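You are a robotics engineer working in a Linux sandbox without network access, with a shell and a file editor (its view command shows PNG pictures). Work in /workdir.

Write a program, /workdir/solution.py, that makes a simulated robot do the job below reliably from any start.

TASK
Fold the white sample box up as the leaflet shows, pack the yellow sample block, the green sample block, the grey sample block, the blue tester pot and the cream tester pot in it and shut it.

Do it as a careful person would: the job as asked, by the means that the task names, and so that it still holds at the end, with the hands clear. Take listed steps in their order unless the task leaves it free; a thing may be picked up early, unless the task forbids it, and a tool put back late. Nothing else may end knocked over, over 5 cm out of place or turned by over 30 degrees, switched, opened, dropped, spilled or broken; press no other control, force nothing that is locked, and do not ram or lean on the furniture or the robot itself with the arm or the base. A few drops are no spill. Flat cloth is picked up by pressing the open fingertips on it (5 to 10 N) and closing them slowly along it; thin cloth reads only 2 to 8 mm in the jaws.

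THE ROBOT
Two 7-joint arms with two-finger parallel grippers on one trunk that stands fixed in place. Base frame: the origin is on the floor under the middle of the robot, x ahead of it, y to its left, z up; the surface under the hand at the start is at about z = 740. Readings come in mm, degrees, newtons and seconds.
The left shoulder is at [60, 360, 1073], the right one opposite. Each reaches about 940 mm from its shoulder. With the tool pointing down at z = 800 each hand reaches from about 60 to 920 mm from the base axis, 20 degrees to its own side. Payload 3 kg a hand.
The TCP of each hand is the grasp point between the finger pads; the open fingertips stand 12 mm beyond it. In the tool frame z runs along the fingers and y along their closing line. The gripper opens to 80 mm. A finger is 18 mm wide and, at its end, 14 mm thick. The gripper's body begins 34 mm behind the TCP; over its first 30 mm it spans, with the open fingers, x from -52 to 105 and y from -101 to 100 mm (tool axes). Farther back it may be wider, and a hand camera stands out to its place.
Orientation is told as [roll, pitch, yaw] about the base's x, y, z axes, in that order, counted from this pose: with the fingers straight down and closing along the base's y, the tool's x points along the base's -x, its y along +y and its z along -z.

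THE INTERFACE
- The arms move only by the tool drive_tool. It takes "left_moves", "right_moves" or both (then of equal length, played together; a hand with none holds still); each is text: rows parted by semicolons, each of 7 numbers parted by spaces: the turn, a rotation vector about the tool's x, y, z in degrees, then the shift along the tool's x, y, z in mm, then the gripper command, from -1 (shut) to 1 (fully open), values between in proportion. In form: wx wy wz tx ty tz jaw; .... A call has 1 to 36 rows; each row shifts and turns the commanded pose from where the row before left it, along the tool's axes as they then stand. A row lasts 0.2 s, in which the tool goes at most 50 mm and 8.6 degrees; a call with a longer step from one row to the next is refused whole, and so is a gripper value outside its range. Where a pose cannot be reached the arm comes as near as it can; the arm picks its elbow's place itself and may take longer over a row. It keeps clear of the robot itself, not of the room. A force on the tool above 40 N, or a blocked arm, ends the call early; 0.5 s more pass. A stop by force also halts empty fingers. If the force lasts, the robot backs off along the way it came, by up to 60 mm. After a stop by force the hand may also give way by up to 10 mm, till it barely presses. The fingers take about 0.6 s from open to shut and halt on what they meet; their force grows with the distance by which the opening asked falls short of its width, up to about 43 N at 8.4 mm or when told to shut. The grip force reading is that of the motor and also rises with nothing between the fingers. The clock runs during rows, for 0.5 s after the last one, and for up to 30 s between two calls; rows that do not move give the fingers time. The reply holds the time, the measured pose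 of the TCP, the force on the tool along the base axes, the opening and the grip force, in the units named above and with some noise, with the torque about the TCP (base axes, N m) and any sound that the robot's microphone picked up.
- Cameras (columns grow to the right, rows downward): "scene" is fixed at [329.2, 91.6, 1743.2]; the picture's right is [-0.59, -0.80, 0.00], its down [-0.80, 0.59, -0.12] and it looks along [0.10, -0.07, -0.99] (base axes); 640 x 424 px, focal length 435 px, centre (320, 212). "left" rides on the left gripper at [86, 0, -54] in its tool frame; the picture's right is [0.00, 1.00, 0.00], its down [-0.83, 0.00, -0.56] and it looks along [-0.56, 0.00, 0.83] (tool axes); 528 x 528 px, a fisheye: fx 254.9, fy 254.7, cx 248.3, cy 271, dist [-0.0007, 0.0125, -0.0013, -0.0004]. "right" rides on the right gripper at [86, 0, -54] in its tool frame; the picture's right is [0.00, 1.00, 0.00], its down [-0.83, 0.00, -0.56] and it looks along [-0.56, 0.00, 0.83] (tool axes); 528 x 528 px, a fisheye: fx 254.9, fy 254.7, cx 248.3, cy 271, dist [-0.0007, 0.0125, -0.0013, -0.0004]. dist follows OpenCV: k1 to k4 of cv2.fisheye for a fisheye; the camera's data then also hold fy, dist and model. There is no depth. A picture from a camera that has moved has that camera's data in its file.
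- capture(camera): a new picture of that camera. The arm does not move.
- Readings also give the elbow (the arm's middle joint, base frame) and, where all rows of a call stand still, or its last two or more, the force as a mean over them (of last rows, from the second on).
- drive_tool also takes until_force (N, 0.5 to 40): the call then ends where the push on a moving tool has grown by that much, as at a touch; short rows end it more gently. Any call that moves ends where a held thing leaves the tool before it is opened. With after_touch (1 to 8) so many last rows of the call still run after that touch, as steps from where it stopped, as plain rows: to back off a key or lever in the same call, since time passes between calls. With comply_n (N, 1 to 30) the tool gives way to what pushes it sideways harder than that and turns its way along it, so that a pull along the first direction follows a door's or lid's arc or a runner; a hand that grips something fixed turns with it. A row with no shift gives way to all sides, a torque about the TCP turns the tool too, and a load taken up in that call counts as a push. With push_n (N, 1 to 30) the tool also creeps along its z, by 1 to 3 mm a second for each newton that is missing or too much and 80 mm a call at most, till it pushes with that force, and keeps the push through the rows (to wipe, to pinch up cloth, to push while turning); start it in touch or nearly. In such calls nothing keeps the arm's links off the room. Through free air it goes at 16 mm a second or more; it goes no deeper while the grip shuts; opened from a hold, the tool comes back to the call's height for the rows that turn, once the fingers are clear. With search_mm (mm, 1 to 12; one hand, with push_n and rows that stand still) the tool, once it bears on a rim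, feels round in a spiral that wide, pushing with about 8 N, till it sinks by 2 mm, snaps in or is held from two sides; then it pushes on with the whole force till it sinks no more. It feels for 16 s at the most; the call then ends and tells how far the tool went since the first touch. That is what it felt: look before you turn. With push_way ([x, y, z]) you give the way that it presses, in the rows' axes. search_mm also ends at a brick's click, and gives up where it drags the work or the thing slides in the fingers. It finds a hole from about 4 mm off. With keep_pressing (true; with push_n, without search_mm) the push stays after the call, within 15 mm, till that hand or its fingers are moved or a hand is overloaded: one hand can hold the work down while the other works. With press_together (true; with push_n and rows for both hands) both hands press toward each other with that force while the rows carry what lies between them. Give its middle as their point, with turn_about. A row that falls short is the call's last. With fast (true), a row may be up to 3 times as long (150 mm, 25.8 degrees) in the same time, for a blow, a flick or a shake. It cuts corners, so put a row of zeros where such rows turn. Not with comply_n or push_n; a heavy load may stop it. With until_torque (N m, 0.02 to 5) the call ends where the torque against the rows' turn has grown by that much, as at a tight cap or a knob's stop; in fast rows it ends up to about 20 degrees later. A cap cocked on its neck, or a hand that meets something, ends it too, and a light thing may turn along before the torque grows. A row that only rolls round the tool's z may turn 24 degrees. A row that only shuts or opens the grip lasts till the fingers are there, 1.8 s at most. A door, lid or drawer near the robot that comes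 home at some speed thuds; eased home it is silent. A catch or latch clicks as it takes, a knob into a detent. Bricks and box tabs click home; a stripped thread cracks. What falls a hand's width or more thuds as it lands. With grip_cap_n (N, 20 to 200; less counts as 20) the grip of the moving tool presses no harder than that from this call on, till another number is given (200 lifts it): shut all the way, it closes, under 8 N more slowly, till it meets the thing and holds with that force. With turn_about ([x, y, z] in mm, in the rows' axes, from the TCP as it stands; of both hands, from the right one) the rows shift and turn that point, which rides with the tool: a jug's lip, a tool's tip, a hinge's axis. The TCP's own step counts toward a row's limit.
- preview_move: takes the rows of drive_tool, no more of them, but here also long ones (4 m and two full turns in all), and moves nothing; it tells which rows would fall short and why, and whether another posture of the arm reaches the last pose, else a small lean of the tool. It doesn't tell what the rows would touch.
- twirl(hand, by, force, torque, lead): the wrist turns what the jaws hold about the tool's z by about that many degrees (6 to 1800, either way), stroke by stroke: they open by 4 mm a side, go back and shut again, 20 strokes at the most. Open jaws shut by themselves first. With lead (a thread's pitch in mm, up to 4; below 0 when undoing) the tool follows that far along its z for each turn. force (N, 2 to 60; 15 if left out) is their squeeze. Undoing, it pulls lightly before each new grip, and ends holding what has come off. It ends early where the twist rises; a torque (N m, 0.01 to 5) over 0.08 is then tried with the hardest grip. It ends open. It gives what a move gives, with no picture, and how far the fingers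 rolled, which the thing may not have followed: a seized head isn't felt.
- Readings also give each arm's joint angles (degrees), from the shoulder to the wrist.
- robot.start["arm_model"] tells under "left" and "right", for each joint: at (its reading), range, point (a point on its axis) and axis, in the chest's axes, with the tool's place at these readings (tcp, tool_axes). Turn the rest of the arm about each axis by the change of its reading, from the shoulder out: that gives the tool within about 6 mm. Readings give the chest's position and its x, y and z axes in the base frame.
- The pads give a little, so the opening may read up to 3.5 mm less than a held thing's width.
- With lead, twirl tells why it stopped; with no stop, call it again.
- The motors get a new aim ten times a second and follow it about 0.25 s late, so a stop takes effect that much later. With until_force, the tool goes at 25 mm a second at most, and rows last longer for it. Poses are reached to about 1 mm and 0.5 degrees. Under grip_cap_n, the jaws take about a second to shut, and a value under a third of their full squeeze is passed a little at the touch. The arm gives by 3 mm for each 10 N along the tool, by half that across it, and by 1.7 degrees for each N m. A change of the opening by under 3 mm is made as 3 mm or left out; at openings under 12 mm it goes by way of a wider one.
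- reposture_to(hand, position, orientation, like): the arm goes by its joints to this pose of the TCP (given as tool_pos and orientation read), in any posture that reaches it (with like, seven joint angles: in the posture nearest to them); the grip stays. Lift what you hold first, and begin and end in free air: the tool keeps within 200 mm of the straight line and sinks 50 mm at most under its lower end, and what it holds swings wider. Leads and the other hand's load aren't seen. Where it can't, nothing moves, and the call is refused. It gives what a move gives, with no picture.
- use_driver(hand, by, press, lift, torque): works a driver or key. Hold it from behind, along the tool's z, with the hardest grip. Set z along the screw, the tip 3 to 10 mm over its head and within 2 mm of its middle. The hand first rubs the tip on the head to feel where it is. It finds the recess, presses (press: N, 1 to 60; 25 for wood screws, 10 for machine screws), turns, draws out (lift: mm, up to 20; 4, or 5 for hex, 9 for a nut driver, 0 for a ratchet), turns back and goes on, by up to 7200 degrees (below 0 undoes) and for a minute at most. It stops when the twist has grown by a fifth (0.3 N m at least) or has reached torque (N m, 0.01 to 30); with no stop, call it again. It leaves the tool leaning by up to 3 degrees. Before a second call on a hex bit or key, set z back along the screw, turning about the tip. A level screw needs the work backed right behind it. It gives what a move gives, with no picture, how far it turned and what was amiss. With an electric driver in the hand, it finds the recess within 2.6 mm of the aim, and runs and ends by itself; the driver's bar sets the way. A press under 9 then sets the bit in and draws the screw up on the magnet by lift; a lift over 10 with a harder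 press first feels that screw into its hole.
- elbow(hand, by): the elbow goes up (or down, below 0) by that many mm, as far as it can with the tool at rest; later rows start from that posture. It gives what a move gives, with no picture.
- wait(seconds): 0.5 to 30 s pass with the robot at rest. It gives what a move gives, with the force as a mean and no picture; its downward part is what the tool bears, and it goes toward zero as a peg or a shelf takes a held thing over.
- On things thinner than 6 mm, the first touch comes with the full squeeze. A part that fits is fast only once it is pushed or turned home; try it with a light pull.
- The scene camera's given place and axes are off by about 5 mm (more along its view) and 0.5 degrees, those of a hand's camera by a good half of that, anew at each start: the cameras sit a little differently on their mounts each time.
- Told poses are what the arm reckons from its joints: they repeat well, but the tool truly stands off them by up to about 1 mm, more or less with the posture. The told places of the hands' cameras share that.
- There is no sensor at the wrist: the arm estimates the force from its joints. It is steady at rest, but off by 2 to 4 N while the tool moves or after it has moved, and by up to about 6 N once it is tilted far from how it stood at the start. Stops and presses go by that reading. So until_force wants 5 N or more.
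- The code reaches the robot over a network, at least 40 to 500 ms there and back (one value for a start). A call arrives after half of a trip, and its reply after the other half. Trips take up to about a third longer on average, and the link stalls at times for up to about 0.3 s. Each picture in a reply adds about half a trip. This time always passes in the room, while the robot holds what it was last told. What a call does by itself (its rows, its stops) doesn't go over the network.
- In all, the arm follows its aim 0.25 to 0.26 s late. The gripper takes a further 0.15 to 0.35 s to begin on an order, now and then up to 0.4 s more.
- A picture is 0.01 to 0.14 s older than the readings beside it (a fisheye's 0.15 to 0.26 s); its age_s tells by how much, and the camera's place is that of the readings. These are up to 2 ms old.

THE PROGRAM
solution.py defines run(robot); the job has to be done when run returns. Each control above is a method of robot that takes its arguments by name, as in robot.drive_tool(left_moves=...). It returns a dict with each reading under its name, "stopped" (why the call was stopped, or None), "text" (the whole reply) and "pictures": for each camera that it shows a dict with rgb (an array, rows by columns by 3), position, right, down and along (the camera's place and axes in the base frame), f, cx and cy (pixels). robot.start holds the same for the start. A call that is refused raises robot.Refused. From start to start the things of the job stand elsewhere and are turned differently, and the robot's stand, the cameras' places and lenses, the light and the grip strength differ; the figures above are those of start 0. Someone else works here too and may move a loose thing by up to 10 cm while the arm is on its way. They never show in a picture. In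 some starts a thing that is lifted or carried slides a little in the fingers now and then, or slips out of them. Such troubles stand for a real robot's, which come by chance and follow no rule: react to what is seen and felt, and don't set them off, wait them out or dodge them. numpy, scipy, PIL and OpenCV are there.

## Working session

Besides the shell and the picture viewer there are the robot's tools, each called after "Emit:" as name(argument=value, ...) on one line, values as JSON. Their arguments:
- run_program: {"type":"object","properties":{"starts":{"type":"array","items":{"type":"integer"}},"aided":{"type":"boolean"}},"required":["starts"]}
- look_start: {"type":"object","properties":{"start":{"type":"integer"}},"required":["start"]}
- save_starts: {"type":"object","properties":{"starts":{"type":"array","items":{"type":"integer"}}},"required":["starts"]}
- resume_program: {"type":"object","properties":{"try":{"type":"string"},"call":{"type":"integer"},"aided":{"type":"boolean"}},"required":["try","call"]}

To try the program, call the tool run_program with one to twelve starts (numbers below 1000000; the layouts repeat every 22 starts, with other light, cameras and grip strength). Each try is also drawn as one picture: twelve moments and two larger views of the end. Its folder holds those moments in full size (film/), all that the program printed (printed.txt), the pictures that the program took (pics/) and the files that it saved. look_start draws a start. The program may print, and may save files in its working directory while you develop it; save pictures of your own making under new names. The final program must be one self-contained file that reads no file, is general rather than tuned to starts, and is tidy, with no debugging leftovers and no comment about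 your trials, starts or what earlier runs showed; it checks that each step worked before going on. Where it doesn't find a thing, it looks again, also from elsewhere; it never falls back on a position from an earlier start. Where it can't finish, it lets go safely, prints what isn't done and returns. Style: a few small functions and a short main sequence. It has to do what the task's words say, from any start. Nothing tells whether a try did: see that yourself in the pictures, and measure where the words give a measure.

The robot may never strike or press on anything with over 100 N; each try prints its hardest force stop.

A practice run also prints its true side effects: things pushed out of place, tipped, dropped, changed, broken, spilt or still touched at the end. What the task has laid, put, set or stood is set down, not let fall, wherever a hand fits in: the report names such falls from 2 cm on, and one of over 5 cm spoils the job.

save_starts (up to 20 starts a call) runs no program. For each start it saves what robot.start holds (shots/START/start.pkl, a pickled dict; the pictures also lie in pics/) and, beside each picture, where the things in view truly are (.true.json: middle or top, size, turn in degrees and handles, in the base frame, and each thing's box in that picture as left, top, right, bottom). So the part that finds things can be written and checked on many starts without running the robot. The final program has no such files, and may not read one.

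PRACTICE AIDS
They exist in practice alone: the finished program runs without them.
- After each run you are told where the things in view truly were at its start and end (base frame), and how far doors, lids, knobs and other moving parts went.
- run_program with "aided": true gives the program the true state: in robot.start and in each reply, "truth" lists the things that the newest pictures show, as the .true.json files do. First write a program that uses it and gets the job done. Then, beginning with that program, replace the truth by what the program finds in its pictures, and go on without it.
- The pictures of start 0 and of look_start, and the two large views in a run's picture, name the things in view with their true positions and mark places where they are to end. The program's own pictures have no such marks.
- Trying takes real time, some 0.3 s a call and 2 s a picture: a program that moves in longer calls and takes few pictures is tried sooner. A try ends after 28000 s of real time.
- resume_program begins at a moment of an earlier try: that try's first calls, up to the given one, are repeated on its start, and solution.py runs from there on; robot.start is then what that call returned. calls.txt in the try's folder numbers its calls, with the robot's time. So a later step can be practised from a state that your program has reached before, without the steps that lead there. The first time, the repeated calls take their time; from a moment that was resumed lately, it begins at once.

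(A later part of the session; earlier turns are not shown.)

```bash
cd /workdir && cat src/a_base.py src/b_eye.py
```

```text
"""Fold the sample box, pack the five samples in it and shut it.

The box frame has its origin under the middle of the base and y toward the lid. The hand on
the side of the front wall is called front, the hand on the side of the lid is called back.
"""
import re

import cv2
import numpy as np
from scipy.ndimage import map_coordinates
from scipy.optimize import minimize
from scipy.spatial.distance import cdist
from scipy.spatial.transform import Rotation

X, Y, Z = np.eye(3)
DOWN = np.diag([-1.0, 1.0, -1.0])
TABLE = 740.0
TIP = 12.0


class Trouble(Exception):
    """A step did not come out as it should."""


# ---------------------------------------------------------------- geometry

def rot(axis, degrees):
    return Rotation.from_rotvec(np.multiply.outer(np.radians(degrees), axis)).as_matrix()


def cs(degrees):
    return np.cos(np.radians(degrees)), np.sin(np.radians(degrees))


def wrap(degrees, period=360):
    return (degrees + period / 2) % period - period / 2


def grid(*ranges):
    axes = [np.arange(low, high + step / 2, step) for low, high, step in ranges]
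    return np.stack(np.meshgrid(*axes), -1).reshape(-1, len(axes))


def stance(yaw, lean=0, tilt=0):
    """A turn of the hand from straight down: about z, then x (lean), then y (tilt)."""
    return rot(Y, tilt) @ rot(X, lean) @ rot(Z, yaw)


def above(pose, by):
    return pose[0] + by * Z, pose[1]


def between(a, b):
    """Poses on the straight way from one pose to another."""
    turn = Rotation.from_matrix(b[1] @ a[1].T).as_rotvec(degrees=True)
    return [(a[0] + share * (b[0] - a[0]), rot(turn, share) @ a[1]) for share in (.25, .5, .75, 1)]


class Frame:
    """A frame on the table top; side = -1 mirrors its y, so that one recipe serves both hands."""

    def __init__(self, x, y, yaw, side=1):
        self.x, self.y, self.yaw, self.side = x, y, yaw, side
        self.flip = np.diag([1.0, side, 1.0])
        self.axes = rot(Z, yaw) @ self.flip
        self.origin = np.array([x, y, TABLE])

    def __call__(self, *point):
        return self.origin + self.axes @ np.array(point, float)

    def local(self, points):
        return (points - self.origin) @ self.axes

    def pose(self, point, turn, tool=(0, 0, TIP)):
        """The pose of the TCP that brings a point of the tool to a point of this frame."""
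        R = self.axes @ turn @ DOWN @ self.flip
        return self(*point) - R @ self.flip @ np.array(tool, float), R

    def toward(self, other, share):
        return Frame(*(self.origin + share * (other.origin - self.origin))[:2], self.yaw + share * (other.yaw - self.yaw), self.side)


# ---------------------------------------------------------------- seeing

def outline(corners, drop=0, spacing=12):
    """Rows of (x, y, z, normal x, normal y, height of the side face) along anticlockwise corners."""
    rows = []
    for a, b in zip(np.array(corners, float), np.array(corners[1:], float)):
        count = max(1, round(np.linalg.norm(b - a) / spacing))
        normal = np.cross(b - a, Z)[:2] / np.linalg.norm((b - a)[:2])
        rows += [(*(a + (b - a) * (k + .5) / count), *normal, drop) for k in range(count)]
    return np.array(rows)


def mirrored(*parts):
    half = np.vstack(parts)
    return np.vstack([half, half * [-1, 1, 1, -1, 1, 1]])


WINGS = mirrored(outline([(87, 143, 2), (115, 178, 2), (115, 260, 2), (87, 270, 2)], 2, 6))
FLAP = mirrored(outline([(69, 290, 2), (61, 320, 2), (0, 320, 2)], 2, 6))
FRONT = mirrored(outline([(0, -180, 3), (77, -180, 3), (77, -142, 3)], 3, 6))
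SIDES = mirrored(outline([(128.5, -75, 3), (128.5, 75, 3)], 3, 6))
EARS = mirrored(outline([(126.5, -125, 3), (126.5, -85, 3)], 3, 6), outline([(126.5, 85, 3), (126.5, 120, 3)], 3, 6))
TRAY = mirrored(outline([(0, -83, 50), (83, -83, 50), (83, 70, 48.5)], 48, 6))
BLANK = np.vstack([WINGS, FLAP, FRONT, SIDES, EARS])
LEAFLET = mirrored(outline([(0, -4, 0), (208, -4, 0)]), outline([(208, 4, 0), (208, 64, 125)]),
                   outline([(0, 42, 80), (200, 42, 80)], 0, 24))
BLOCK = mirrored(outline([(0, -27.5, 18), (20, -27.5, 18), (20, 27.5, 18), (0, 27.5, 18)], 18, 10),
                 outline([(0, -9.5, 18), (15, -9.5, 18), (15, -22.5, 18), (0, -22.5, 18)], 0, 5))
POT = mirrored(outline([(21 * cs(a)[1], -21 * cs(a)[0], 19) for a in range(0, 181, 18)], 8))
HUES = {'yellow sample block': (.33, -.68), 'green sample block': (-.32, -.41), 'grey sample block': (0, 0),
        'blue tester pot': (-.58, .4), 'cream tester pot': (.17, -.33)}


class View:
    """A picture as log brightness and hue, with the table as its neutral grey."""

    def __init__(self, picture, mount=np.zeros(6)):
        self.lens = picture
        self.remount(mount)
        rgb = cv2.GaussianBlur(picture['rgb'].astype(np.float32), (0, 0), .7) + 3
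        if picture.get('model') == 'fisheye':
            rows, columns = np.indices(rgb.shape[:2])
            rgb[(rows > 330) | (np.hypot(columns - picture['cx'], rows - picture['cy']) > 265)] = np.nan
        table = grid((350, 800, 15), (-320, 320, 15), (TABLE, TABLE, 1))
        rgb /= [np.nanmedian(self.sample(rgb[..., k] / rgb.mean(2), table)) for k in range(3)]
        chroma = (rgb[..., ::2] - rgb[..., 1:2]) / rgb.mean(2, keepdims=True)
        self.bright = np.log(rgb.mean(2))
        self.hue = chroma / (np.linalg.norm(chroma, axis=2, keepdims=True) + .3)

    def remount(self, mount):
        """Correct the camera's told place by a shift (mm) and a turn (fifths of a degree)."""
        axes = np.array([self.lens[key] for key in ('right', 'down', 'along')]).T
        self.place, self.axes = self.lens['position'] + axes @ mount[:3], axes @ rot(mount[3:], .2)

    def sample(self, image, points):
        lens = self.lens
        x, y, z = np.moveaxis((points - self.place) @ self.axes, -1, 0)
        r = np.hypot(x, y) + 1e-9
        t = np.minimum(np.arctan2(r, z), 1.5)
        t = t * np.polyval([*lens['dist'][::-1], 1], t * t) if lens.get('model') == 'fisheye' else np.tan(t)
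        pixels = [lens['cy'] + lens.get('fy', lens['f']) * t * y / r, lens['cx'] + lens['f'] * t * x / r]
        return map_coordinates(image, pixels, order=1, cval=np.nan)

    def white(self):
        return self.bright / .6

    def printed(self):
        lines = cv2.morphologyEx(np.nan_to_num(self.bright), cv2.MORPH_BLACKHAT, np.ones((5, 5)))
        return 3 * cv2.blur(np.clip(lines / .06 - .7, 0, 1), (7, 7)) + 0 * self.bright

    def like(self, hue):
        if not any(hue):
            return -self.bright / .3 - 3 * np.linalg.norm(self.hue, axis=2)
        return np.exp(-2.5 * ((self.hue - hue) ** 2).sum(2) / np.dot(hue, hue))

    def steps(self, image, shape, poses, reach):
        """For each pose (x, y, yaw) and outline point, how much the image falls from inside to outside."""
        c, s = cs(poses[:, 2:])
        edge, normal = (np.stack([c * x - s * y, s * x + c * y, 0 * c * x], -1) for x, y in (shape.T[:2], shape.T[3:5]))
        edge += (poses * [1, 1, 0])[:, None] + np.outer(TABLE + shape[:, 2], Z)
        seen_face = (((self.place - edge) * normal).sum(2) > 0) * shape[:, 5]
        outside = edge + reach * normal - seen_face[..., None] * Z
        return np.clip(self.sample(image, edge - reach * normal) - self.sample(image, outside), -1, 1)


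def fit(views, paint, shape, poses, step, finest=2):
    """Beam search for the pose at which the outline parts the painted pictures best, and its score."""
    images = [paint(view) for view in views]
    around = grid(*[(-1, 1, 1)] * 3) * [1, 1, 114 / np.ptp(shape[:, :2], axis=0).max()]
    while True:
        points = shape[::1 + len(poses) * len(shape) // 2000000]
        steps = np.array([view.steps(image, points, poses, max(step, finest)) for view, image in zip(views, images)])
        scores = np.nansum(steps, (0, 2)) / np.maximum(np.isfinite(steps).sum((0, 2)), .7 * len(points))
        if step < .2:
            return poses[scores.argmax()], scores.max()
        step /= 2
        best = poses[np.argsort(-scores)[:int(10 + 10 * step)]]
        poses = np.unique((best[:, None] + around * step).reshape(-1, 3).round(3), axis=0)


def calibrate(views, pose):
    """The error of a camera's mount that makes its views of the flat blank agree."""
    images = [view.white() for view in views]

    def misfit(guess, reach):
        for view in views:
            view.remount(guess[3:])
        at = (pose + guess[:3] * [1, 1, .2])[None]
        return .002 * guess[3:] @ guess[3:] - sum(np.nansum(view.steps(image, BLANK, at, reach)) for view, image in zip(views, images))

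    guess = np.zeros(9)
    for reach in (6, 3, 2):
        guess = minimize(misfit, guess, (reach,), options={'eps': .02, 'maxiter': 60}).x
    return guess[3:]
```

```bash
cd /workdir && cat src/c_arm.py src/d_bench.py
```

```text
# ---------------------------------------------------------------- the arms

SHOULDER = np.array([60, -360, 1073.0])
LIMITS = np.array([[-164, -99, -164, 6, -164, -33, -209], [164, 99, 164, 174, 164, 179, 119]])
LINKS = [(0, (0, -55, 0), (0, 55, 0), 60), (1, (0, 0, -310), (0, 0, -200), 58), (1, (0, 45, -190), (0, 85, 0), 46),
         (2, (0, 0, 0), (-88, 0, 0), 50), (2, (-88, 0, -35), (-88, 0, 75), 46)]
HAND = np.vstack([grid((-22, 22, 44), (-102, 102, 34), (-100, -34, 66)), grid((-52, 105, 157), (-20, 20, 40), (-84, -36, 48)),
                  grid((-9, 9, 18), (-54, 54, 108), (TIP, TIP, 1))])


def postures(p, R):
    """Joint angles with which the right arm reaches a pose, sampled along its last joint."""
    q7, branch = grid((-209, 119, 2), (-1, 1, 2)).T
    R6 = R @ rot(Z, -q7)
    d = p - R6 @ [-88, 0, 207] - SHOULDER
    upper, lower = np.hypot(82.5, 316), np.hypot(82.5, 384)
    dx, _, dz = np.einsum('ni,nij->jn', d, R6)
    with np.errstate(invalid='ignore'):
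        bend = np.arccos(((d * d).sum(1) - upper ** 2 - lower ** 2) / (2 * upper * lower))
        q4 = np.degrees(bend + np.arctan(82.5 / 316) + np.arctan(82.5 / 384))
        c, s = cs(q4)
        a, b = 82.5 * c - 316 * s - 82.5, 82.5 * s + 316 * c + 384
        q6 = wrap(-np.degrees(np.arctan2(dx, dz) + branch * np.arccos(b / np.hypot(dx, dz))) - 90) + 90
    q4, q6, q7, a, b, d, R6 = (v[np.isfinite(q6)] for v in (q4, q6, q7, a, b, d, R6))
    if not len(q6):
        return np.zeros((0, 7))
    R5 = R6 @ rot(Y, -q6)
    x, y, _ = np.einsum('ni,nij->jn', (d - b[:, None] * R5[:, :, 2]) / a[:, None], R5)
    q5 = np.degrees(np.arctan2(-y, x))
    shoulder = Rotation.from_matrix(R5 @ rot(Z, -q5) @ rot(Y, -q4)).as_euler('ZYZ', degrees=True)
    return np.column_stack([shoulder, q4, q5, q6, q7])


def balls(q):
    """Centres and radii of balls that cover the right arm from its elbow on, for rows of joint angles."""
    R3 = Rotation.from_euler('ZYZ', q[:, :3], degrees=True).as_matrix()
    R4 = R3 @ rot(Y, q[:, 3])
    R5 = R4 @ rot(Z, q[:, 4])
    elbow = SHOULDER + R3 @ [82.5, 0, 316]
    wrist = elbow + R4 @ [-82.5, 0, 384]
    frames = (elbow, R4), (wrist, R5), (wrist, R5 @ rot(Y, q[:, 5]))
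    centres = [frames[k][0] + frames[k][1] @ v for k, a, b, _ in LINKS for v in np.linspace(a, b, 5)]
    return np.stack(centres, 1), np.repeat([link[3] for link in LINKS], 5)


class Arm:
    def __init__(self, bench, name):
        self.bench, self.robot, self.name = bench, bench.robot, name
        self.side = 1 if name == 'left' else -1
        self.mirror = np.diag([1.0, -self.side, 1.0])
        self.mount = np.zeros(6)
        self.take(self.robot.start)
        self.aim, self.jaw = self.pose, self.width

    def take(self, reply):
        keys = 'tool_pos', 'orientation', 'gripper_width', 'joint angles'
        position, turn, self.width, self.joints = (np.array(reply[f'{self.name}_{key}'], float) for key in keys)
        self.pose = position, Rotation.from_euler('xyz', turn, degrees=True).as_matrix() @ DOWN
        self.bench.heard += reply['text'].count('click')
        return reply

    def look(self):
        self.robot.wait(seconds=.5)
        return View(self.robot.capture(camera=self.name)['pictures'][self.name], self.mount)

    def rows(self, poses, step):
        """Rows of drive_tool through the poses, each with the pose at which it ends."""
        (p0, R0), rows = self.aim, []
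        for p, R in poses:
            turn = Rotation.from_matrix(R0.T @ R).as_rotvec(degrees=True)
            n = int(np.ceil(max(1, np.linalg.norm(p - p0) / step, np.linalg.norm(turn) / 8.4)))
            for k in range(n):
                shift = (R0 @ rot(turn, k / n)).T @ (p - p0) / n
                text = ' '.join('%.3f' % v for v in (*turn / n, *shift, min(1, self.jaw / 40 - 1)))
                rows.append((text, (p0 + (p - p0) * (k + 1) / n, R0 @ rot(turn, (k + 1) / n))))
            p0, R0 = p, R
        return rows

    def move(self, *poses, jaw=None, step=45, **options):
        """Drive through the poses; tells whether until_force ended the move."""
        self.jaw = self.jaw if jaw is None else jaw
        while poses:
            rows = self.rows(poses, step)
            reply = self.take(self.robot.drive_tool(**{self.name + '_moves': ';'.join(text for text, _ in rows[:36])}, **options))
            self.aim, poses = rows[:36][-1][1], [pose for _, pose in rows[36:]]
            if reply['stopped'] or 'out of reach' in reply['text']:
                self.aim = self.pose
                if 'left the tool' in reply['text']:
                    poses = [pose for _, pose in rows[int(re.search(r'in row (\d+)', reply['text'])[1]) - 1:]]
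                elif reply['stopped'] and 'until_force' in options and 'its limit' not in reply['text']:
                    return True
                else:
                    raise Trouble(f'the {self.name} arm was held up')
        return False

    def grip(self, jaw, **options):
        self.move(*[self.aim] * 3, jaw=jaw, **options)

    def touch(self, pose, force=6):
        return self.move(pose, step=2, until_force=force)

    def press(self, force):
        self.move(*[self.aim] * 5, push_n=force, keep_pressing=True)

    def rise(self, height):
        """Lift the fingertips straight up to a height over the table."""
        self.take(self.robot.wait(seconds=.5))
        self.aim = self.pose
        self.move(above(self.aim, max(0, TABLE + TIP + height - self.aim[0][2])), step=25)
        self.aim = self.pose

    def room(self, q):
        """For rows of joint angles, the room (mm) to the surroundings, the other arm and the joints' ends."""
        other = self.bench.arms[self.side > 0]
        centres, radii = balls(q)
        centres, others = centres @ self.mirror, balls(other.joints[None])[0][0] @ other.mirror
        apart = cdist(centres.reshape(-1, 3), others).reshape(len(q), len(radii), -1) - radii
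        return np.min([(np.minimum(self.bench.off_fixtures(centres), apart.min(2) - 10) - radii).min(1),
                       3 * np.minimum(q - LIMITS[0], LIMITS[1] - q).min(1), 3 * (q[:, 3] - 30), 3 * (125 - np.abs(q[:, 4])),
                       10 + 1.5 * np.abs(q[:, 5])], axis=0)

    def plan(self, *poses, travel=False):
        """The best joint angles at the first pose for driving on through the others, and the room that they leave."""
        options = [postures(self.mirror @ p, self.mirror @ R @ self.mirror) for p, R in poses]
        if not all(map(len, options)):
            return None, -np.inf
        start = q = options[0]
        room = np.inf
        for later in options:
            q = later[cdist(q, later).argmin(1)]
            room = np.minimum(room, self.room(q))
        for share in (.25, .5, .75) if travel else ():
            room = np.minimum(room, self.room(start + share * (self.joints - start)) + 10)
        elbow = balls(start)[0][:, 2]
        best = np.argmin(np.hypot(elbow[:, 1] + 500, np.minimum(0, elbow[:, 2] - 1250)) + 20 * np.maximum(0, 30 - room))
        return start[best], min(room[best], *(self.bench.off_fixtures(p + HAND @ R.T).min() for p, R in poses))

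    def go(self, pose, *later):
        """Travel by the joints to a pose in free air, in a posture that suits the later poses."""
        joints, room = self.plan(pose, *later, travel=True)
        if room < 0:
            raise Trouble(f'the {self.name} arm has no room')
        turn = Rotation.from_matrix(pose[1] @ DOWN).as_euler('xyz', degrees=True)
        self.take(self.robot.reposture_to(hand=self.name, position=pose[0].tolist(), orientation=turn.tolist(), like=joints.tolist()))
        self.aim = self.pose

    def approach(self, jaw, *way):
        """Get ready over the first pose of a way."""
        self.go(above(way[0], 95), *way)
        self.grip(jaw)

    def rest(self):
        pose = np.array([600, 300 * self.side, 1130]), DOWN
        if np.linalg.norm(self.pose[0] - pose[0]) > 5:
            self.rise(120 if self.bench.leaflet else 380)
            self.go(pose)


# ---------------------------------------------------------------- the bench

class Item:
    def __init__(self, name, x, y, yaw):
        self.name, self.frame, self.block = name, Frame(x, y, yaw), 'block' in name

    def off(self, points):
        half, radius = ((20, 27.5), 0) if self.block else ((0, 0), 21)
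        return np.linalg.norm(np.maximum(np.abs(self.frame.local(points)[..., :2]) - half, 0), axis=-1) - radius

    def width(self, turn):
        return 42 if not self.block else 55 if abs(wrap(turn, 180)) < 45 else 40

    def grasp(self, turn):
        return self.frame.pose((0, 0, 8), stance(turn))


def fit_item(views, name, spots, finest):
    block = 'block' in name
    poses = np.array([(x, y, yaw) for x, y, _ in spots for yaw in range(0, 360 if block else 1, 20)])
    pose, score = fit(views, lambda view: view.like(HUES[name]), BLOCK if block else POT, poses, 7, finest)
    return Item(name, *pose) if score > .3 else None


class Bench:
    """The two arms and what their cameras have found."""

    def __init__(self, robot):
        self.robot, self.heard = robot, 0
        self.leaflet, self.box, self.upright = None, None, False
        self.items, self.packed = {}, []
        self.arms = [Arm(self, 'left'), Arm(self, 'right')]

    def off_fixtures(self, points):
        """The distance from the leaflet, from the door past one end of the bench and from the things at its other end."""
        if not self.leaflet:
            return np.minimum(points[..., 2] - TABLE - 265, 540 - np.abs(points[..., 1]))
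        u, v, z = np.moveaxis(self.leaflet.local(points), -1, 0)
        to_door = points[..., 1] * np.sign(self.leaflet.yaw)
        return np.min([np.max([np.abs(u) - 210, .44 * z - .9 * v, z - 265, v - 195], axis=0),
                       np.maximum(540 - to_door, -110 - v), np.maximum(470 + to_door, z - 265)], axis=0)

    def room(self, item, turn):
        """How far the hand that grasps an item keeps from the leaflet, the open box and the other items."""
        p, R = item.grasp(turn)
        half = item.width(turn) / 2 + 6
        body = p + HAND @ R.T
        fingers = p + grid((-9, 9, 9), (-half - 14, half + 14, half / 3), (0, 0, 1)) @ R.T
        rooms = [self.off_fixtures(body).min()]
        rooms += [other.off(fingers).min() + 5 for other in self.items.values() if other.name != item.name]
        if self.upright:
            x, y, z = self.box.local(np.vstack([body, fingers])).T
            rooms.append(np.max([np.abs(x) - 83, -83 - y, y - 290, np.where(y < 75, z - 45, -99)], axis=0).min() + 5)
        return min(rooms)

    def rest(self):
        for arm in self.arms:
            if arm.pose[0][2] < TABLE + 100:
                arm.rise(120)
        for arm in self.arms:
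            arm.rest()

    def survey(self):
        self.rest()
        self.views = [arm.look() for arm in self.arms]

    def find_leaflet(self):
        poses = np.vstack([grid((620, 880, 12), (-200, 200, 12), (-104, -76, 3.5)), grid((380, 560, 12), (-200, 250, 12), (76, 104, 3.5))])
        pose, score = fit(self.views, View.printed, LEAFLET, poses, 12, 8)
        if score < .3:
            raise Trouble('the leaflet is not to be seen')
        self.leaflet = Frame(*pose)

    def find_box(self, shape):
        """Fit an outline to the newest views: where the box was, else all over the table."""
        searches = [(grid((300, 820, 16), (-300, 300, 16), (0, 355, 5)), 16)]
        if self.box:
            last = np.array([self.box.x, self.box.y, self.box.yaw + 90 - 90 * self.box.side])
            searches = [(last + grid((-2 * step, 2 * step, step / 2), (-2 * step, 2 * step, step / 2), (-step, step, step / 4)), step / 2) for step in (8,)]
            searches.append((last + grid((-120, 120, 8), (-120, 120, 8), (-30, 30, 3)), 8))
        for poses, step in searches:
            (x, y, yaw), score = fit(self.views, View.white, shape, poses, step)
            if score > .35:
                self.box = Frame(x, y, wrap(yaw, 180), 1 if abs(wrap(yaw)) < 90 else -1)
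                self.back, self.front = self.arms[::self.box.side]
                return self.box
        raise Trouble('the box is not to be seen')

    def find_items(self):
        spots = grid((-350, 350, 7), (-400, 110, 7), (0, 0, 1))
        spots = spots[(np.abs(spots[:, 0]) > 225) | (spots[:, 1] < -20)] @ self.leaflet.axes.T + self.leaflet.origin
        found = [fit_item(self.views, name, spots, 3) for name in HUES if name not in self.packed]
        self.items.update({item.name: item for item in found if item})

    def berth(self, least, y):
        """Where the box is to lie: square to the leaflet, clear of it and within reach."""
        yaw, y = wrap(self.leaflet.yaw + 90, 180), y * self.box.side
        foot = self.leaflet.x - np.tan(np.radians(yaw)) * (y - self.leaflet.y)
        gap = np.clip(680 - foot, least, 260) if self.leaflet.yaw > 0 else -260
        return Frame(foot + gap, y, yaw, self.box.side)


def get_ready(bench):
    """Find the leaflet and the blank, and learn from the blank how each camera sits."""
    bench.survey()
    bench.find_leaflet()
    box = bench.find_box(BLANK)
    for arm, first in zip(bench.arms, bench.views):
        views = [first]
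        middle = np.clip(box(0, 60, 300), (520, -120, 0), (640, 120, 2000))
        for yaw in (0, -80, -160):
            arm.go((middle, stance(yaw * arm.side) @ DOWN))
            views.append(arm.look())
        arm.rest()
        arm.mount = calibrate(views, fit(views, View.white, BLANK, grid((300, 820, 16), (-300, 300, 16), (0, 355, 5)), 16, 4)[0])


# ---------------------------------------------------------------- moving the samples

def take(bench, arm, item, turn, way):
    """Look at an item from close by and grasp it, in a posture that suits the way that it is to go."""
    arm.approach(80, item.grasp(turn), *way)
    seen = fit_item([arm.look()], item.name, item.frame.origin + grid((-126, 126, 7), (-126, 126, 7), (0, 0, 1)), 1.5)
    if not seen:
        raise Trouble(f'the {item.name} is not where it was')
    yaw = item.frame.yaw + wrap(seen.frame.yaw - item.frame.yaw, 180) * item.block
    seen = bench.items[item.name] = Item(item.name, seen.frame.x, seen.frame.y, yaw)
    if bench.room(seen, turn) < 2 or arm.plan(seen.grasp(turn))[1] < 0:
        raise Trouble(f'there is no room to grasp the {item.name}')
    arm.move(above(seen.grasp(turn), 60), above(seen.grasp(turn), 24), jaw=item.width(turn) + 14)
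    if arm.move(seen.grasp(turn), step=4, until_force=8):
        raise Trouble(f'the fingers came down on the {item.name}')
    arm.grip(0, grip_cap_n=20)
    if not -5 < arm.width - item.width(turn) < 12:
        raise Trouble(f'the {item.name} was not grasped')


def put(arm, way):
    """Lift what the hand holds, carry it along a way, set it down and let go."""
    width = float(arm.width)
    arm.move((arm.aim[0] * [1, 1, 0] + way[0][0] * Z, arm.aim[1]), *way[1:-1], above(way[-1], 22), step=25)
    if arm.width < width - 12:
        raise Trouble('a sample slipped out of the fingers')
    arm.move(way[-1], step=4, until_force=8)
    arm.grip(width + 7)
    arm.move(above(arm.aim, 25), step=10)


def grasps(bench, item, turns):
    """The ways (room, arm, turn) to grasp an item, the roomiest first."""
    ways = []
    for turn in turns:
        room = bench.room(item, turn)
        for arm in bench.arms if room > 4 else ():
            near = arm.side * item.frame.y / 100
            ways.append((min(room, arm.plan(item.grasp(turn))[1], 20) + near - abs(wrap(turn, 90)) * item.block, arm, turn))
    return sorted((way for way in ways if way[0] > -20), key=lambda way: -way[0])


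def shift(bench, item, zone, wanted=lambda item: True):
    """Set an item down at the nearest free spot outside a zone."""
    spots = grid((-330, 330, 10), (-150, -50, 10), (0, 0, 1))
    cost = np.linalg.norm(spots - bench.leaflet.local(item.frame.origin), axis=1) - spots[:, 1]
    spots = [bench.leaflet(*spot)[:2] for spot in spots[np.argsort(cost)]]
    turns = [turn for turn in range(0, 360, 15) if abs(wrap(turn, 90)) < 20]
    for _, arm, turn in grasps(bench, item, turns):
        start, square = item.grasp(turn), turn - wrap(turn, 90) * item.block
        for x, y in (spot for spot in spots if abs(spot[1]) < 295):
            for yaw in (90, 0, 180, 270):
                moved = Item(item.name, x, y, bench.leaflet.yaw + yaw - square)
                if moved.off(zone).min() < 8 or bench.room(moved, square) < 10:
                    continue
                way = [above(start, 45), *between(above(start, 45), above(moved.grasp(square), 45)), moved.grasp(square)]
                if arm.plan(start, *way)[1] > 8 and wanted(moved):
                    take(bench, arm, item, turn, way)
                    put(arm, way)
                    bench.items[item.name] = moved
                    return
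    raise Trouble(f'there is no free spot for the {item.name}')


def footprint(box, shape):
    """Points all over the table area that the box covers."""
    points = np.vstack([shape, TRAY, WINGS * .7, FLAP * .85])[:, :3]
    return np.vstack([points * [k, 1, 0] for k in (0, .3, .6, 1)]) @ box.axes.T + box.origin


def packing_ways(bench, item, slot):
    """The ways (score, item, arm, turn, poses) to carry an item round the open lid into a slot."""
    box, ways = bench.box, []
    x, y, _ = box.local(item.frame.origin)
    corners = [(x, y), (200 * np.sign(x), y), (200 * np.sign(x), -30)] if y > -30 or abs(x) > 200 else [(x, y)]
    for score, arm, turn in grasps(bench, item, range(0, 360, 180 if item.block else 30)):
        for yaw in slot[3]:
            start, goal = item.grasp(turn), box.pose((*slot[1:3], 11), stance(yaw))
            way = [(box(*corner, 82), start[1]) for corner in corners + [(0, -30)]]
            way += [*between(way[-1], (way[-1][0], goal[1])), above(goal, 59), goal]
            room = arm.plan(start, *way)[1]
            if room > 8:
                ways.append((score + min(room, 20) + 3 * np.trace(start[1].T @ goal[1]), item, arm, turn, way))
    return ways


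SLOTS = [('block', 0, 52, [90]), ('pot', 0, 5, [90, -90]), ('pot', 0, -42, [90, -90]),
         ('block', -47, -2, [0, 180]), ('block', 47, -2, [0, 180])]


def pack(bench, slot):
    """Put a sample of the slot's kind into it."""
    box = prepare(bench, TRAY, 250, -120)
    items = [item for item in bench.items.values() if slot[0] in item.name]
    if not items:
        raise Trouble(f'no {slot[0]} is to be seen')
    ways = [way for item in items for way in packing_ways(bench, item, slot)]
    if not ways:
        item = min(items, key=lambda item: box.local(item.frame.origin)[1])
        shift(bench, item, footprint(box, TRAY), lambda moved: packing_ways(bench, moved, slot))
        return pack(bench, slot)
    _, item, arm, turn, way = max(ways, key=lambda way: way[0])
    take(bench, arm, item, turn, way)
    put(arm, way)
    arm.move(way[-2], above(way[-3], 80))
    bench.packed.append(bench.items.pop(item.name).name)


# ---------------------------------------------------------------- moving the box

def low_corner(turn):
    return 9 * np.sign(round(turn[2, 0], 3))


def hold(arm, box, point, turn, jaw, force=26, target=None):
    """Press the card down at a point."""
    spot = box.pose(point, turn, (low_corner(turn), 0, TIP))
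    arm.approach(jaw, spot, *along(spot, box, target or box))
    arm.move(above(spot, 7))
    if not arm.touch(above(spot, -6)):
        raise Trouble('there is no card to hold down')
    arm.press(force)


def along(pose, box, target):
    """The poses of a hand that rides with the box to a new place."""
    frames = [box.toward(target, share) for share in np.linspace(0, 1, 7)[1:]]
    return [(frame(*box.local(pose[0])), frame.axes @ box.axes.T @ pose[1]) for frame in frames]


def slide(bench, target):
    """Slide the box over the table with the fingertips on its lid."""
    hold(bench.back, bench.box, (0, 150, 2), stance(-90), 80, 10, target)
    bench.back.move(*along(bench.back.aim, bench.box, target), step=10, push_n=10)
    bench.box = target


def carry_tray(bench, target, tipped=0):
    """Take the tray by a side wall, set it on its base and slide it to a place."""
    arm, crease = bench.front, np.array([0, 81.5, 1.5])

    def wall(angle, z=30):
        return bench.box.pose(crease + rot(X, -angle) @ ([-81.5, -40, z] - crease), stance(90, -angle))

    way = [wall(angle) for angle in range(tipped, -1, -10)] + along(wall(0), bench.box, target)
    arm.approach(40, wall(tipped, 70), *way)
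    arm.move(wall(tipped, 70), wall(tipped), step=20)
    arm.grip(0, grip_cap_n=20)
    if not 1.5 < arm.width < 6:
        raise Trouble('the side wall was not grasped')
    arm.move(*[wall(angle) for angle in range(tipped, -1, -2)])
    arm.move(*along(arm.aim, bench.box, target), step=10)
    arm.grip(30)
    bench.box, bench.upright = target, True


def prepare(bench, shape, least, y, fingers=()):
    """Look at the bench, clear the samples out of the way and bring the box to its berth."""
    for _ in range(12):
        bench.survey()
        box, _ = bench.find_box(shape), bench.find_items()
        target = bench.berth(least, y)
        zone = np.vstack([footprint(box.toward(target, share), shape) for share in np.linspace(0, 1, 9)]
                         + [target(*spot, 0) + grid((-16, 16, 16), (-16, 16, 16), (0, 0, 1)) for spot in fingers])
        in_the_way = [item for item in bench.items.values() if item.off(zone).min() < 3]
        if in_the_way:
            shift(bench, max(in_the_way, key=lambda item: bench.leaflet.local(item.frame.origin)[1]), zone)
        elif np.linalg.norm(target.origin - box.origin) > 9 or abs(target.yaw - box.yaw) > 3.5:
            (carry_tray if bench.upright else slide)(bench, target)
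        else:
            return box
    raise Trouble('the box does not come to lie clear')
```

```bash
cd /workdir && cat src/e_fold.py; cat dev/mock.py dev/dry2.py
```

```text
# ---------------------------------------------------------------- folding

class Panel:
    """A panel of the blank and the finger edge that folds it, in the upright plane across its crease."""

    def __init__(self, box, crease, out, width, turn, wedge=0, jaw=0, edge=None):
        self.box, self.width, self.jaw = box, width, jaw
        self.crease, self.out = np.array([*crease, 0.0]), np.array([*out, 0.0])
        self.turn = rot(np.cross(Z, self.out), wedge) @ turn
        face = (40 if jaw else -14) * np.sign(turn[:, 1] @ self.out)
        self.edge = np.array(edge or (low_corner(turn), face, TIP))

    def at(self, u, z):
        return self.box.pose(self.crease + self.out * u + Z * z, self.turn, self.edge)

    def behind(self, angle, radius):
        c, s = cs(angle)
        return self.at(radius * c + 1.5 * s, 1.5 + radius * s - 1.5 * c)

    def read(self, arm):
        p, R = arm.pose
        d = self.box.local(p + R @ self.box.flip @ self.edge) - self.crease
        return d @ self.out, d[2]

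    def lifting(self, low, end):
        L = self.width
        return [self.at(L + 8, 3)] + [self.at((L - 4) * cs(a)[0], max(3, (L - 3) * cs(a)[1] - low - a / 18)) for a in range(10, end + 1, 7)]


def scoop(arm, panel, later, give=5.5, more=2.5):
    """Press on a flat panel's cut edge and lift it by friction, so that a finger can get under it."""
    L = panel.width
    arm.approach(panel.jaw, panel.at(L + 7, 0), *later)
    arm.move(panel.at(L + 7, 5))
    arm.move(panel.at(L + 7, -2), step=2)
    floor, aim = panel.read(arm)[1] - 1, L + 1.5 - give
    for _ in range(4):
        arm.move(panel.at(aim, floor), step=3)
        edge = panel.read(arm)[0]
        load = edge - aim
        if abs(load - give) < .7:
            break
        aim -= 1.1 * (give - load)

    def arc(angle):
        c, s = cs(angle)
        press = load + more * np.interp(angle, (0, 10, 22, 40), (0, 1, 1, -1))
        return panel.at(edge - L + (L - press) * c, floor + (L - press + press * c) * s)

    c, s = cs(45)
    arm.move(*map(arc, np.r_[np.arange(0, 20, 85 / L), np.arange(20, 47, 170 / L)]))
    note('scoop', floor + 1, edge - L, load, np.hypot(*np.subtract(panel.read(arm), (edge - L, 0))) - L)
    arm.move(panel.at((L + 6) * c, (L + 6) * s), panel.at(L + 8, (L + 6) * s), step=10)


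def overbend(arm, panel, peak, dwell):
    """Push a lifted panel past upright and hold it there, since the card springs back."""
    L = panel.width
    way = panel.lifting(6, 80) + [panel.behind(a, L - 9) for a in [*range(90, peak, 8), peak]]
    arm.move(way[0])
    arm.move(*way[1:], step=8)
    arm.robot.wait(seconds=dwell)
    arm.move(*[panel.behind(a, L - 9) for a in range(peak, 70, -20)], panel.at(15, L + 15), step=15)


def fold_side(bench, s, shape):
    box = prepare(bench, shape, 210, -25, [(138, -28), (-138, -28)])
    hold(bench.back, box, (-34 * s, 57, 3), stance(-90, -5), 64)
    panel = Panel(box, (81.5 * s, -28), (s, 0), 47, stance(90, 15), 2.6, 80)
    scoop(bench.front, panel, [panel.behind(153, 38)])
    overbend(bench.front, panel, 153, 28)
    bench.front.rest()


def fold_ear(arm, box, sx, sy):
    def pose(angle, yaw, up=41):
        swing = rot(Y, 8 * sx) @ rot(Z, sx * sy * angle)
        return box.pose([81.5 * sx, 78.3 * sy, 1.5] + swing @ [0, 38 * sy - 2, up], swing @ stance(yaw), (0, 0, 0))

    ways = {yaw: [pose(angle, yaw) for angle in range(0, 150, 21)] for yaw in (90, -90)}
    yaw = max(ways, key=lambda yaw: arm.plan(*ways[yaw])[1])
    arm.approach(50, *ways[yaw])
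    arm.move(pose(0, yaw), step=20)
    arm.grip(0, grip_cap_n=20)
    arm.move(*[pose(angle, yaw) for angle in np.linspace(0, 146, 20)[1:]])
    if not 1.5 < arm.width < 6:
        raise Trouble('the ear was not held')
    arm.robot.wait(seconds=10)
    arm.move(*[pose(angle, yaw) for angle in np.linspace(146, 85, 9)[1:]])
    arm.grip(25)
    arm.move(pose(85, yaw, 110))


def fold_ears(bench, sy):
    box = prepare(bench, np.vstack([WINGS, FLAP, FRONT]), 190, -5)
    worker, holder = (bench.front, bench.back)[::-sy]
    hold(holder, box, (0, 30 - 180 * sy, 3), stance(90 * sy, 10 * sy), 80)
    for sx in (1, -1):
        fold_ear(worker, box, sx, sy)
    worker.rest()


def fold_front(bench):
    """Raise the front wall, roll its inner wall over the ears and squeeze the tabs home."""
    box, arm, turn = prepare(bench, np.vstack([WINGS, FLAP, FRONT]), 190, -5, [(50, -205)]), bench.front, stance(180)

    def finger(angle, back):
        (c, s), (c2, s2) = cs(angle), cs(2 * angle)
        return box.pose((50, -81.5 + 6.6 * s + 33 * s2 - 1.5 * c2 - back, 48.8 + 6.6 * c + 33 * c2 + 1.5 * s2), turn)

    hold(bench.back, box, (-20, 80, 3), stance(0), 80)
    scoop(arm, Panel(box, (50, -81.5), (0, -1), 101, stance(180, 0, 6), -2), [finger(35, 39)], 5, 2)
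    way = Panel(box, (50, -81.5), (0, -1), 101, turn).lifting(10, 87)
    arm.move(way[0])
    arm.move(*way[1:], step=12)
    arm.move(*[finger(angle, 14) for angle in range(0, 40, 5)], step=8)
    for jaw in (16, 32, 50):
        arm.move(*[finger(35, 14 + jaw / 2)] * 3, jaw=jaw)
    for angle, jaw in ((42, 50), (48, 52), (54, 51), (60, 41), (66, 35), (72, 30)):
        arm.move(*[finger(angle, jaw / 2)] * 3, jaw=jaw)
    arm.move(box.pose((50, -68.4, 12.5), turn), step=4)
    bench.back.rise(15)
    arm.move(*[box.pose((50, -78.2, 14.5), turn)] * 4, jaw=0, grip_cap_n=200)
    width = float(arm.width)
    arm.grip(40)
    arm.rest()
    if width > 12:
        raise Trouble('the inner wall did not go down')


def press_front(bench):
    box = prepare(bench, np.vstack([WINGS, FLAP]), 190, -100)
    hold(bench.front, box, (0, -78, 52), stance(90, 10), 70, 20)


def raise_back(bench):
    """Fold the back crease by tipping the tray over while the lid is held flat."""
    box, arm = prepare(bench, np.vstack([WINGS, FLAP]), 190, -100), bench.front

    def finger(angle, press):
        return box.pose([0, 81.5, 1.5] + rot(X, -angle) @ [0, press - 164.5, 12], stance(90, 10), (-9, 0, TIP))

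    hold(bench.back, box, (0, 254, 2), stance(-90, -20), 80, 22)
    arm.approach(0, finger(0, -15), finger(45, 2), finger(92, 2))
    arm.move(above(finger(0, -15), 20), finger(0, -8))
    arm.move(finger(0, 4), step=3)
    arm.move(*[finger(angle, 4 if angle < 30 else 2) for angle in np.linspace(0, 92, 36)[1:]])
    arm.robot.wait(seconds=20)
    arm.move(*[finger(angle, 1) for angle in range(92, 55, -3)], finger(56, -25))
    arm.rest()


def fold_flap(bench):
    """Bend the flap only a little: its spring against the front wall is what keeps the lid shut."""
    box = prepare(bench, np.vstack([WINGS, FLAP]), 190, -100, [(0, 343)])
    hold(bench.front, box, (0, 147, 2), stance(90), 80, 28)
    lifted = Panel(box, (0, 281.3), (0, 1), 39, stance(-90, -8), edge=(-9, 0, TIP))
    scoop(bench.back, Panel(box, (0, 281.3), (0, 1), 39, stance(0, 0, 8), -3), [lifted.at(47, 3)], 4.5, 1.5)
    overbend(bench.back, lifted, 96, .5)
    bench.back.rest()


def fold_wing(bench, s, shape):
    box = prepare(bench, shape, 212 - 23 * s, -100, [(137 * s, 244)])
    hold(bench.front, box, (-10 * s, 147, 2), stance(90), 70, 28)
    lifted = Panel(box, (77 * s, 248), (s, 0), 38, stance(-90, -15))
    scoop(bench.back, Panel(box, (77 * s, 240), (s, 0), 38, stance(-90, -8), -3), [lifted.behind(160, 29)], 4.5, 1.5)
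    overbend(bench.back, lifted, 160, 15)
    bench.back.rest()


def shut(bench):
    """Swing the lid over, steer its flap in behind the front wall and press it level."""
    box, front, back = prepare(bench, TRAY, 190, -120), bench.front, bench.back

    def lid(angle):
        c, s = cs(angle)
        hinge, radius, up = (1.5, 195 + angle / 12, 22) if angle <= 70 else (1.5, 179, 0)
        if angle > 90:
            hinge, radius = 48.3, np.interp(angle, (94, 118), (132, 92))
        return box.pose((0, 81.5 + radius * c + 1.5 * s, hinge + radius * s - 1.5 * c), stance(-90, -20), (-9, 0, TIP - up))

    def flap(angle, radius=38, back=0):
        (c, s), (c2, s2) = cs(22), cs(angle)
        return box.pose((0, 81.5 - 153 * c - radius * c2 - back, 48.3 + 153 * s - radius * s2), stance(90, 24), (-9, 0, TIP - 8))

    hold(front, box, (0, -80, 51), stance(90, 28), 70, 10)
    back.go(box.pose((0, 340, 150), stance(-90, -20)), *map(lid, range(26, 183, 26)))
    back.move(lid(26), jaw=0)
    back.move(*map(lid, range(30, 132, 4)), step=15)
    front.rise(56)
    front.move(flap(0, 90), jaw=60)
    back.move(*map(lid, [*range(134, 159, 4), 159]), step=15)
    front.move(flap(26, 70), flap(26, 45), step=15)
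    front.move(flap(26, 39), *map(flap, range(29, 88, 3)), step=3)
    for angle, way in ((161, 1), (163, 3), (165, 5), (167, 6.5), (169, 8)):
        back.move(lid(angle), step=1.5)
        front.move(flap(86, 38, way), step=3)
    front.move(flap(86, 38, 20), step=3)
    front.move(flap(0, 130))
    back.move(*map(lid, range(170, 183)))
    back.robot.wait(seconds=20)
    back.move(above(back.aim, 25), step=2)


# ---------------------------------------------------------------- the job

def steps():
    """The job as (what is done, function, arguments), in the leaflet's order."""
    far = lambda shape: shape[shape[:, 0] > 0]
    return [('find the blank', get_ready),
            ('fold the near side up', fold_side, -1, BLANK),
            ('fold the far side up', fold_side, 1, np.vstack([WINGS, FLAP, FRONT, far(SIDES), far(EARS)])),
            ('fold the front ears in', fold_ears, -1),
            ('fold the back ears in', fold_ears, 1),
            ('fold the front wall', fold_front),
            ('press the front wall home', press_front),
            ('fold the back wall up', raise_back),
            ('fold the flap in', fold_flap),
            ('fold the near wing in', fold_wing, -1, WINGS),
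            ('fold the far wing in', fold_wing, 1, far(WINGS)),
            ('set the box on its base', lambda bench: (bench.rest(), carry_tray(bench, bench.box, 40))),
            *[(f'pack a {slot[0]}', pack, slot) for slot in SLOTS],
            ('shut the lid', shut)]


def run(robot):
    bench = Bench(robot)
    for _, step, *arguments in steps():
        step(bench, *arguments)
    bench.rest()
"""Kinematic stand-in for the robot: follows rows by pseudo-inverse, records clearances."""
import sys, inspect, numpy as np
sys.path[:0]=['/workdir/dev']
from scipy.spatial.transform import Rotation as Rot
from ik import frames, postures, spheres, LIM, mir
DOWN=np.diag([-1.,1,-1])
BOXES=[((-24,-102,-100),(24,102,-34),'body'),((-52,-16,-86),(-22,16,-44),'block'),((22,-22,-80),(105,22,-34),'cam'),((-30,-90,-175),(30,0,-120),'grip')]
def boxpts(lo,hi,s=22):
    ax=[np.linspace(a,b,max(2,int((b-a)/s)+2)) for a,b in zip(lo,hi)]
    P=np.stack(np.meshgrid(*ax),-1).reshape(-1,3); return P[((P==lo)|(P==hi)).sum(1)>=2]
PTS=[boxpts(np.array(a),np.array(b)) for a,b,_ in BOXES]; PN=sum([[n]*len(p) for p,(_,_,n) in zip(PTS,BOXES)],[]); PTS=np.vstack(PTS)
def rx(a,k):
    c,s=np.cos(np.radians(a)),np.sin(np.radians(a))
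    return np.array([[c,0,s],[0,1,0],[-s,0,c]]) if k==1 else np.array([[c,-s,0],[s,c,0],[0,0,1]])
OFF=[(0,0,0),(0,0,0),(0,0,0),(82.5,0,316),(-82.5,0,384),(0,0,0),(-88,0,0)]
def fkj(q):
    R=np.eye(3); p=np.array([60,-360,1073.]); A=[];O=[]
    for i,k in enumerate((2,1,2,1,2,1,2)):
        p=p+R@OFF[i]; A.append(R[:,k]); O.append(p); R=R@rx(q[i],k)
    p=p+R[:,2]*207; A=np.array(A)
    return p,R,np.vstack([np.cross(A,p-np.array(O)).T/1000,A.T])
def follow(q,p,R):
    q=q.copy()
    for _ in range(30):
        p0,R0,J=fkj(q); e=np.r_[(p-p0)/1000,Rot.from_matrix(R@R0.T).as_rotvec()]
        if np.abs(e[:3]).max()<2e-4 and np.abs(e[3:]).max()<1e-3: return q,0
        for _ in range(3):
            d=np.degrees(J.T@np.linalg.solve(J@J.T+1e-5*np.eye(6),e)); d*=min(1,4/np.abs(d).max())
            bad=((q+d<LIM[:,0])|(q+d>LIM[:,1]))
            if not bad.any(): break
            J[:,bad]=0
        q=np.clip(q+d,LIM[:,0],LIM[:,1])
    return q,np.linalg.norm(e[:3])*1000+np.degrees(np.linalg.norm(e[3:]))
def shape(h,q):
    p,R,_=fkj(q); M=mir(h); C,r,n=spheres(h,q)
    return dict(p=M@p,R=M@R,C=C[0],r=r,n=n,P=(p+PTS@R.T)@M)
def boxd(s,P):
    L=(P-s['p'])@s['R']; D=[]
    for lo,hi,_ in BOXES:
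        d=np.maximum(lo-L,L-hi); D.append(np.linalg.norm(np.maximum(d,0),axis=1)+np.minimum(d.max(1),0))
    return np.array(D)
def clear(a,b):
    out=[]; D=np.linalg.norm(a['C'][:,None]-b['C'][None],axis=2)-a['r'][:,None]-b['r']
    i,j=np.unravel_index(D.argmin(),D.shape); arm=(D.min(),a['n'][i]+'/'+b['n'][j])
    for s,t in ((a,b),(b,a)):
        for D,nm in ((boxd(s,t['C'])-t['r'],t['n']),(boxd(s,t['P']),PN)):
            i,j=np.unravel_index(D.argmin(),D.shape); out.append((D.min(),BOXES[i][2]+'/'+nm[j]))
    return arm,min(out)
def leafd(s,leaf):
    (cx,cy),yaw=leaf; R=rx(yaw,2); P=np.vstack([s['C'],s['P'],s['p']]); r=np.r_[s['r'],np.zeros(len(PTS)),12]
    L=(P-[cx,cy,740])@R   # front foot at local y=-96, leaning back to y=+34 at z=265
    u=np.array([0,130,265])/295.2; n=np.array([0,-265,130])/295.2; L=L-[0,-96,0]
    d=np.stack([np.abs(L[:,0])-210,np.abs(L@u-147.6)-147.6,np.abs(L@n+4)-4],1)
    D=np.linalg.norm(np.maximum(d,0),axis=1)+np.minimum(d.max(1),0)-r; i=D.argmin()
    return D[i],(s['n']+PN+['tcp'])[i]
class Mock:
    class Refused(Exception): pass
    def __init__(s,ql,qr,leaf=None,depth=1):
        s.q={'left':np.array(ql,float),'right':np.array(qr,float)}; s.w={'left':80,'right':80}; s.leaf=leaf; s.rec={}; s.depth=depth
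        s.sh={h:shape(h,s.q[h]) for h in s.q}; s.cmd={h:s.pose(h) for h in s.q}; s.start=s.reply()
    def pose(s,h):
        p,R,_=fkj(s.q[h]); M=mir(h); return M@p,M@R@M
    def reply(s,stopped=None):
        r={'stopped':stopped,'text':'','time_s':0,'truth':[],'pictures':{}}
        for h in s.q:
            p,R=s.pose(h); r.update({h+'_tool_pos':p.tolist(),h+'_orientation':Rot.from_matrix(R@DOWN).as_euler('xyz',degrees=True).tolist(),h+'_wrist_force':[0,0,0],h+'_ft_torque':[0,0,0],h+'_gripper_width':s.w[h],h+'_joint angles':s.q[h].tolist(),h+'_finger_force':0})
        return r
    def tag(s):
        f=sys._getframe(); st=[]
        while f:
            if f.f_code.co_filename=='sol': st.append(f)
            f=f.f_back
        st=st[::-1]; d=min(s.depth,len(st)-1)
        return '%s:%d %s'%(st[d-1].f_code.co_name,st[d-1].f_lineno,st[d].f_code.co_name)
    def check(s,h,tag,err=0):
        s.sh[h]=shape(h,s.q[h]); q=s.q[h]; arm,hand=clear(s.sh['left'],s.sh['right']); R=s.rec.setdefault(tag,{})
        E=frames(q)[1][0][0]
        v={'arm':arm,'hand':hand,'lim':(np.minimum(q-LIM[:,0],LIM[:,1]-q).min(),h[0]+str(np.minimum(q-LIM[:,0],LIM[:,1]-q).argmin()+1)),'q4':(q[3],h[0]),'q6':(abs(q[5]) if abs(q[4])<45 else 45,h[0]),'err':(-err,h[0])}
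        sh=s.sh[h]; P=np.vstack([sh['C'],sh['P']]); r=np.r_[sh['r'],np.zeros(len(PTS))]; sg=np.sign(s.leaf[1]); vv=((P-[*s.leaf[0],0])@rx(s.leaf[1],2))[:,1]
        v['door']=((np.maximum(540-sg*P[:,1],-206-vv)-r).min(),h[0]); v['side']=((np.maximum(470+sg*P[:,1],P[:,2]-1005)-r).min(),h[0])
        if s.leaf: d,n=leafd(s.sh[h],s.leaf); v['leaf']=(d,h[0]+n)
        for k,x in v.items():
            if k not in R or x[0]<R[k][0]: R[k]=x
    def drive_tool(s,left_moves=None,right_moves=None,until_force=None,**kw):
        tag=s.tag()
        for h,txt in (('left',left_moves),('right',right_moves)):
            if not txt: continue
            rows=[list(map(float,r.split())) for r in txt.split(';')]; assert len(rows)<=36
            for i,v in enumerate(rows):
                assert np.linalg.norm(v[:3])<=8.6 and np.linalg.norm(v[3:6])<=50,v
                p,R=s.cmd[h]; s.w[h]=max(3,(v[6]+1)*40)
                if not any(v[:6]): continue
                p,R=s.cmd[h]=p+R@v[3:6],R@Rot.from_rotvec(v[:3],degrees=True).as_matrix(); M=mir(h)
                s.q[h],err=follow(s.q[h],M@p,M@R@M); s.check(h,tag,err)
                if until_force and i>=len(rows)*.55: s.cmd[h]=s.pose(h); return s.reply('touch')
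        return s.reply()
    def reposture_to(s,hand,position,orientation,like):
        R=Rot.from_euler('xyz',orientation,degrees=True).as_matrix()@DOWN; Q=postures(hand,np.array(position),R,1); tag=s.tag()
        if not len(Q): s.check(hand,tag,999); s.cmd[hand]=np.array(position),R; return s.reply()
        q0,q1=s.q[hand],Q[np.linalg.norm(Q-like,axis=1).argmin()]
        for t in np.linspace(0,1,10)[1:]:
            s.q[hand]=q0+(q1-q0)*t; s.check(hand,tag)
        s.cmd[hand]=s.pose(hand); return s.reply()
    def wait(s,seconds): return s.reply()
    def capture(s,camera): return s.reply()
    def report(s,all=False):
        LIMS={'arm':20,'hand':8,'lim':5,'q4':35,'q6':8,'err':-.5,'leaf':10,'door':10,'side':5}
        for tag,R in s.rec.items():
            t=' '.join('%s %d %s'%(k,*v)+';' for k,v in R.items() if all or v[0]<LIMS[k])
            if t: print('  ',tag,'|',t)
def load(path='/workdir/solution.py'):
    G={'print':lambda *a,**k:None,'open':lambda *a:open('/dev/null','w')}; exec(compile(open(path).read(),'sol','exec'),G); return G
    
_load=load
def load(path='/workdir/solution.py'):
    G=_load(path); rd=G['Panel'].read
    G['Panel'].read=lambda s,arm:(max(rd(s,arm)[0],s.width+1),0.)
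    return G
import sys,json,pickle,traceback; sys.path[:0]=['.','dev']
import glob,truth,numpy as np
from mock import Mock
LEAF=json.load(open('dev/leaf.json'))
def build():
    G={'note':lambda *a:None}; exec(compile(''.join(open(f).read() for f in sorted(glob.glob('src/[a-e]_*.py'))),'sol','exec'),G); return G
def dry(s,verbose=False):
    G=build(); T=truth.load(s); st=pickle.load(open(f'shots/{s}/start.pkl','rb')); Frame=G['Frame']; L=Frame(*LEAF[str(s%22)])
    m=Mock(st['left_joint angles'],st['right_joint angles'],(L(0,96,0)[:2],L.yaw)); B=G['Bench']; A=G['Arm']; cnt={'shift':0,'slide':0,'carry_tray':0}
    name=['']
    m.tag=lambda:name[0]+'/'+[f.name for f in traceback.extract_stack() if f.filename=='sol' and f.name not in('move','go','grip','touch','rise','press','approach','<lambda>')][-1]
    A.look=lambda a:None; B.find_leaflet=lambda b:setattr(b,'leaflet',L)
    def fb(b,shape):
        if not b.box:
            t=T['white sample box']; b.box=Frame(*t['centre'][:2],G['wrap'](t['yaw'],180),1 if abs(t['yaw'])<90 else -1)
        b.back,b.front=b.arms[::b.box.side]; return b.box
    B.find_box=fb; G['fit']=lambda *a:(0,0); G['calibrate']=lambda *a:0
    b=B(m); b.items={n:G['Item'](n,*T[n]['centre'][:2],T[n]['yaw']) for n in G['HUES']}; B.find_items=lambda b:None
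    G['fit_item']=lambda v,n,*a:b.items[n]
    rd=G['Panel'].read; G['Panel'].read=lambda p,arm:(max(rd(p,arm)[0],p.width+1),0.)
    tk=G['take']; W=[3]
    def take(bench,arm,item,turn,way): m.floor=item.width(turn); tk(bench,arm,item,turn,way)
    G['take']=take; pt=G['put']
    def put(*a): pt(*a); m.floor=3
    G['put']=put
    dt=m.drive_tool
    def drive(**k):
        if k.get('until_force')==8: k.pop('until_force')
        dt2=dt(**k)
        for h in m.w: dt2[h+'_gripper_width']=max(m.w[h],m.floor)
        return dt2
    m.floor=3; m.drive_tool=drive
    for k in cnt:
        def w(*a,_f=G[k],_k=k): cnt[_k]+=1; return _f(*a)
        G[k]=w
    try:
        for i,(n,f,*a) in enumerate(G['steps']()): name[0]='%d %s'%(i,f.__name__); f(b,*a)
        b.rest(); r='ok'
    except G['Trouble'] as e: r='TROUBLE %s %s'%(name[0],e)
    print(s,'side',b.box.side,'leaf',LEAF[str(s%22)],r,cnt); m.report(); sys.stdout.flush()
for s in map(int,sys.argv[1:]): dry(s)
```

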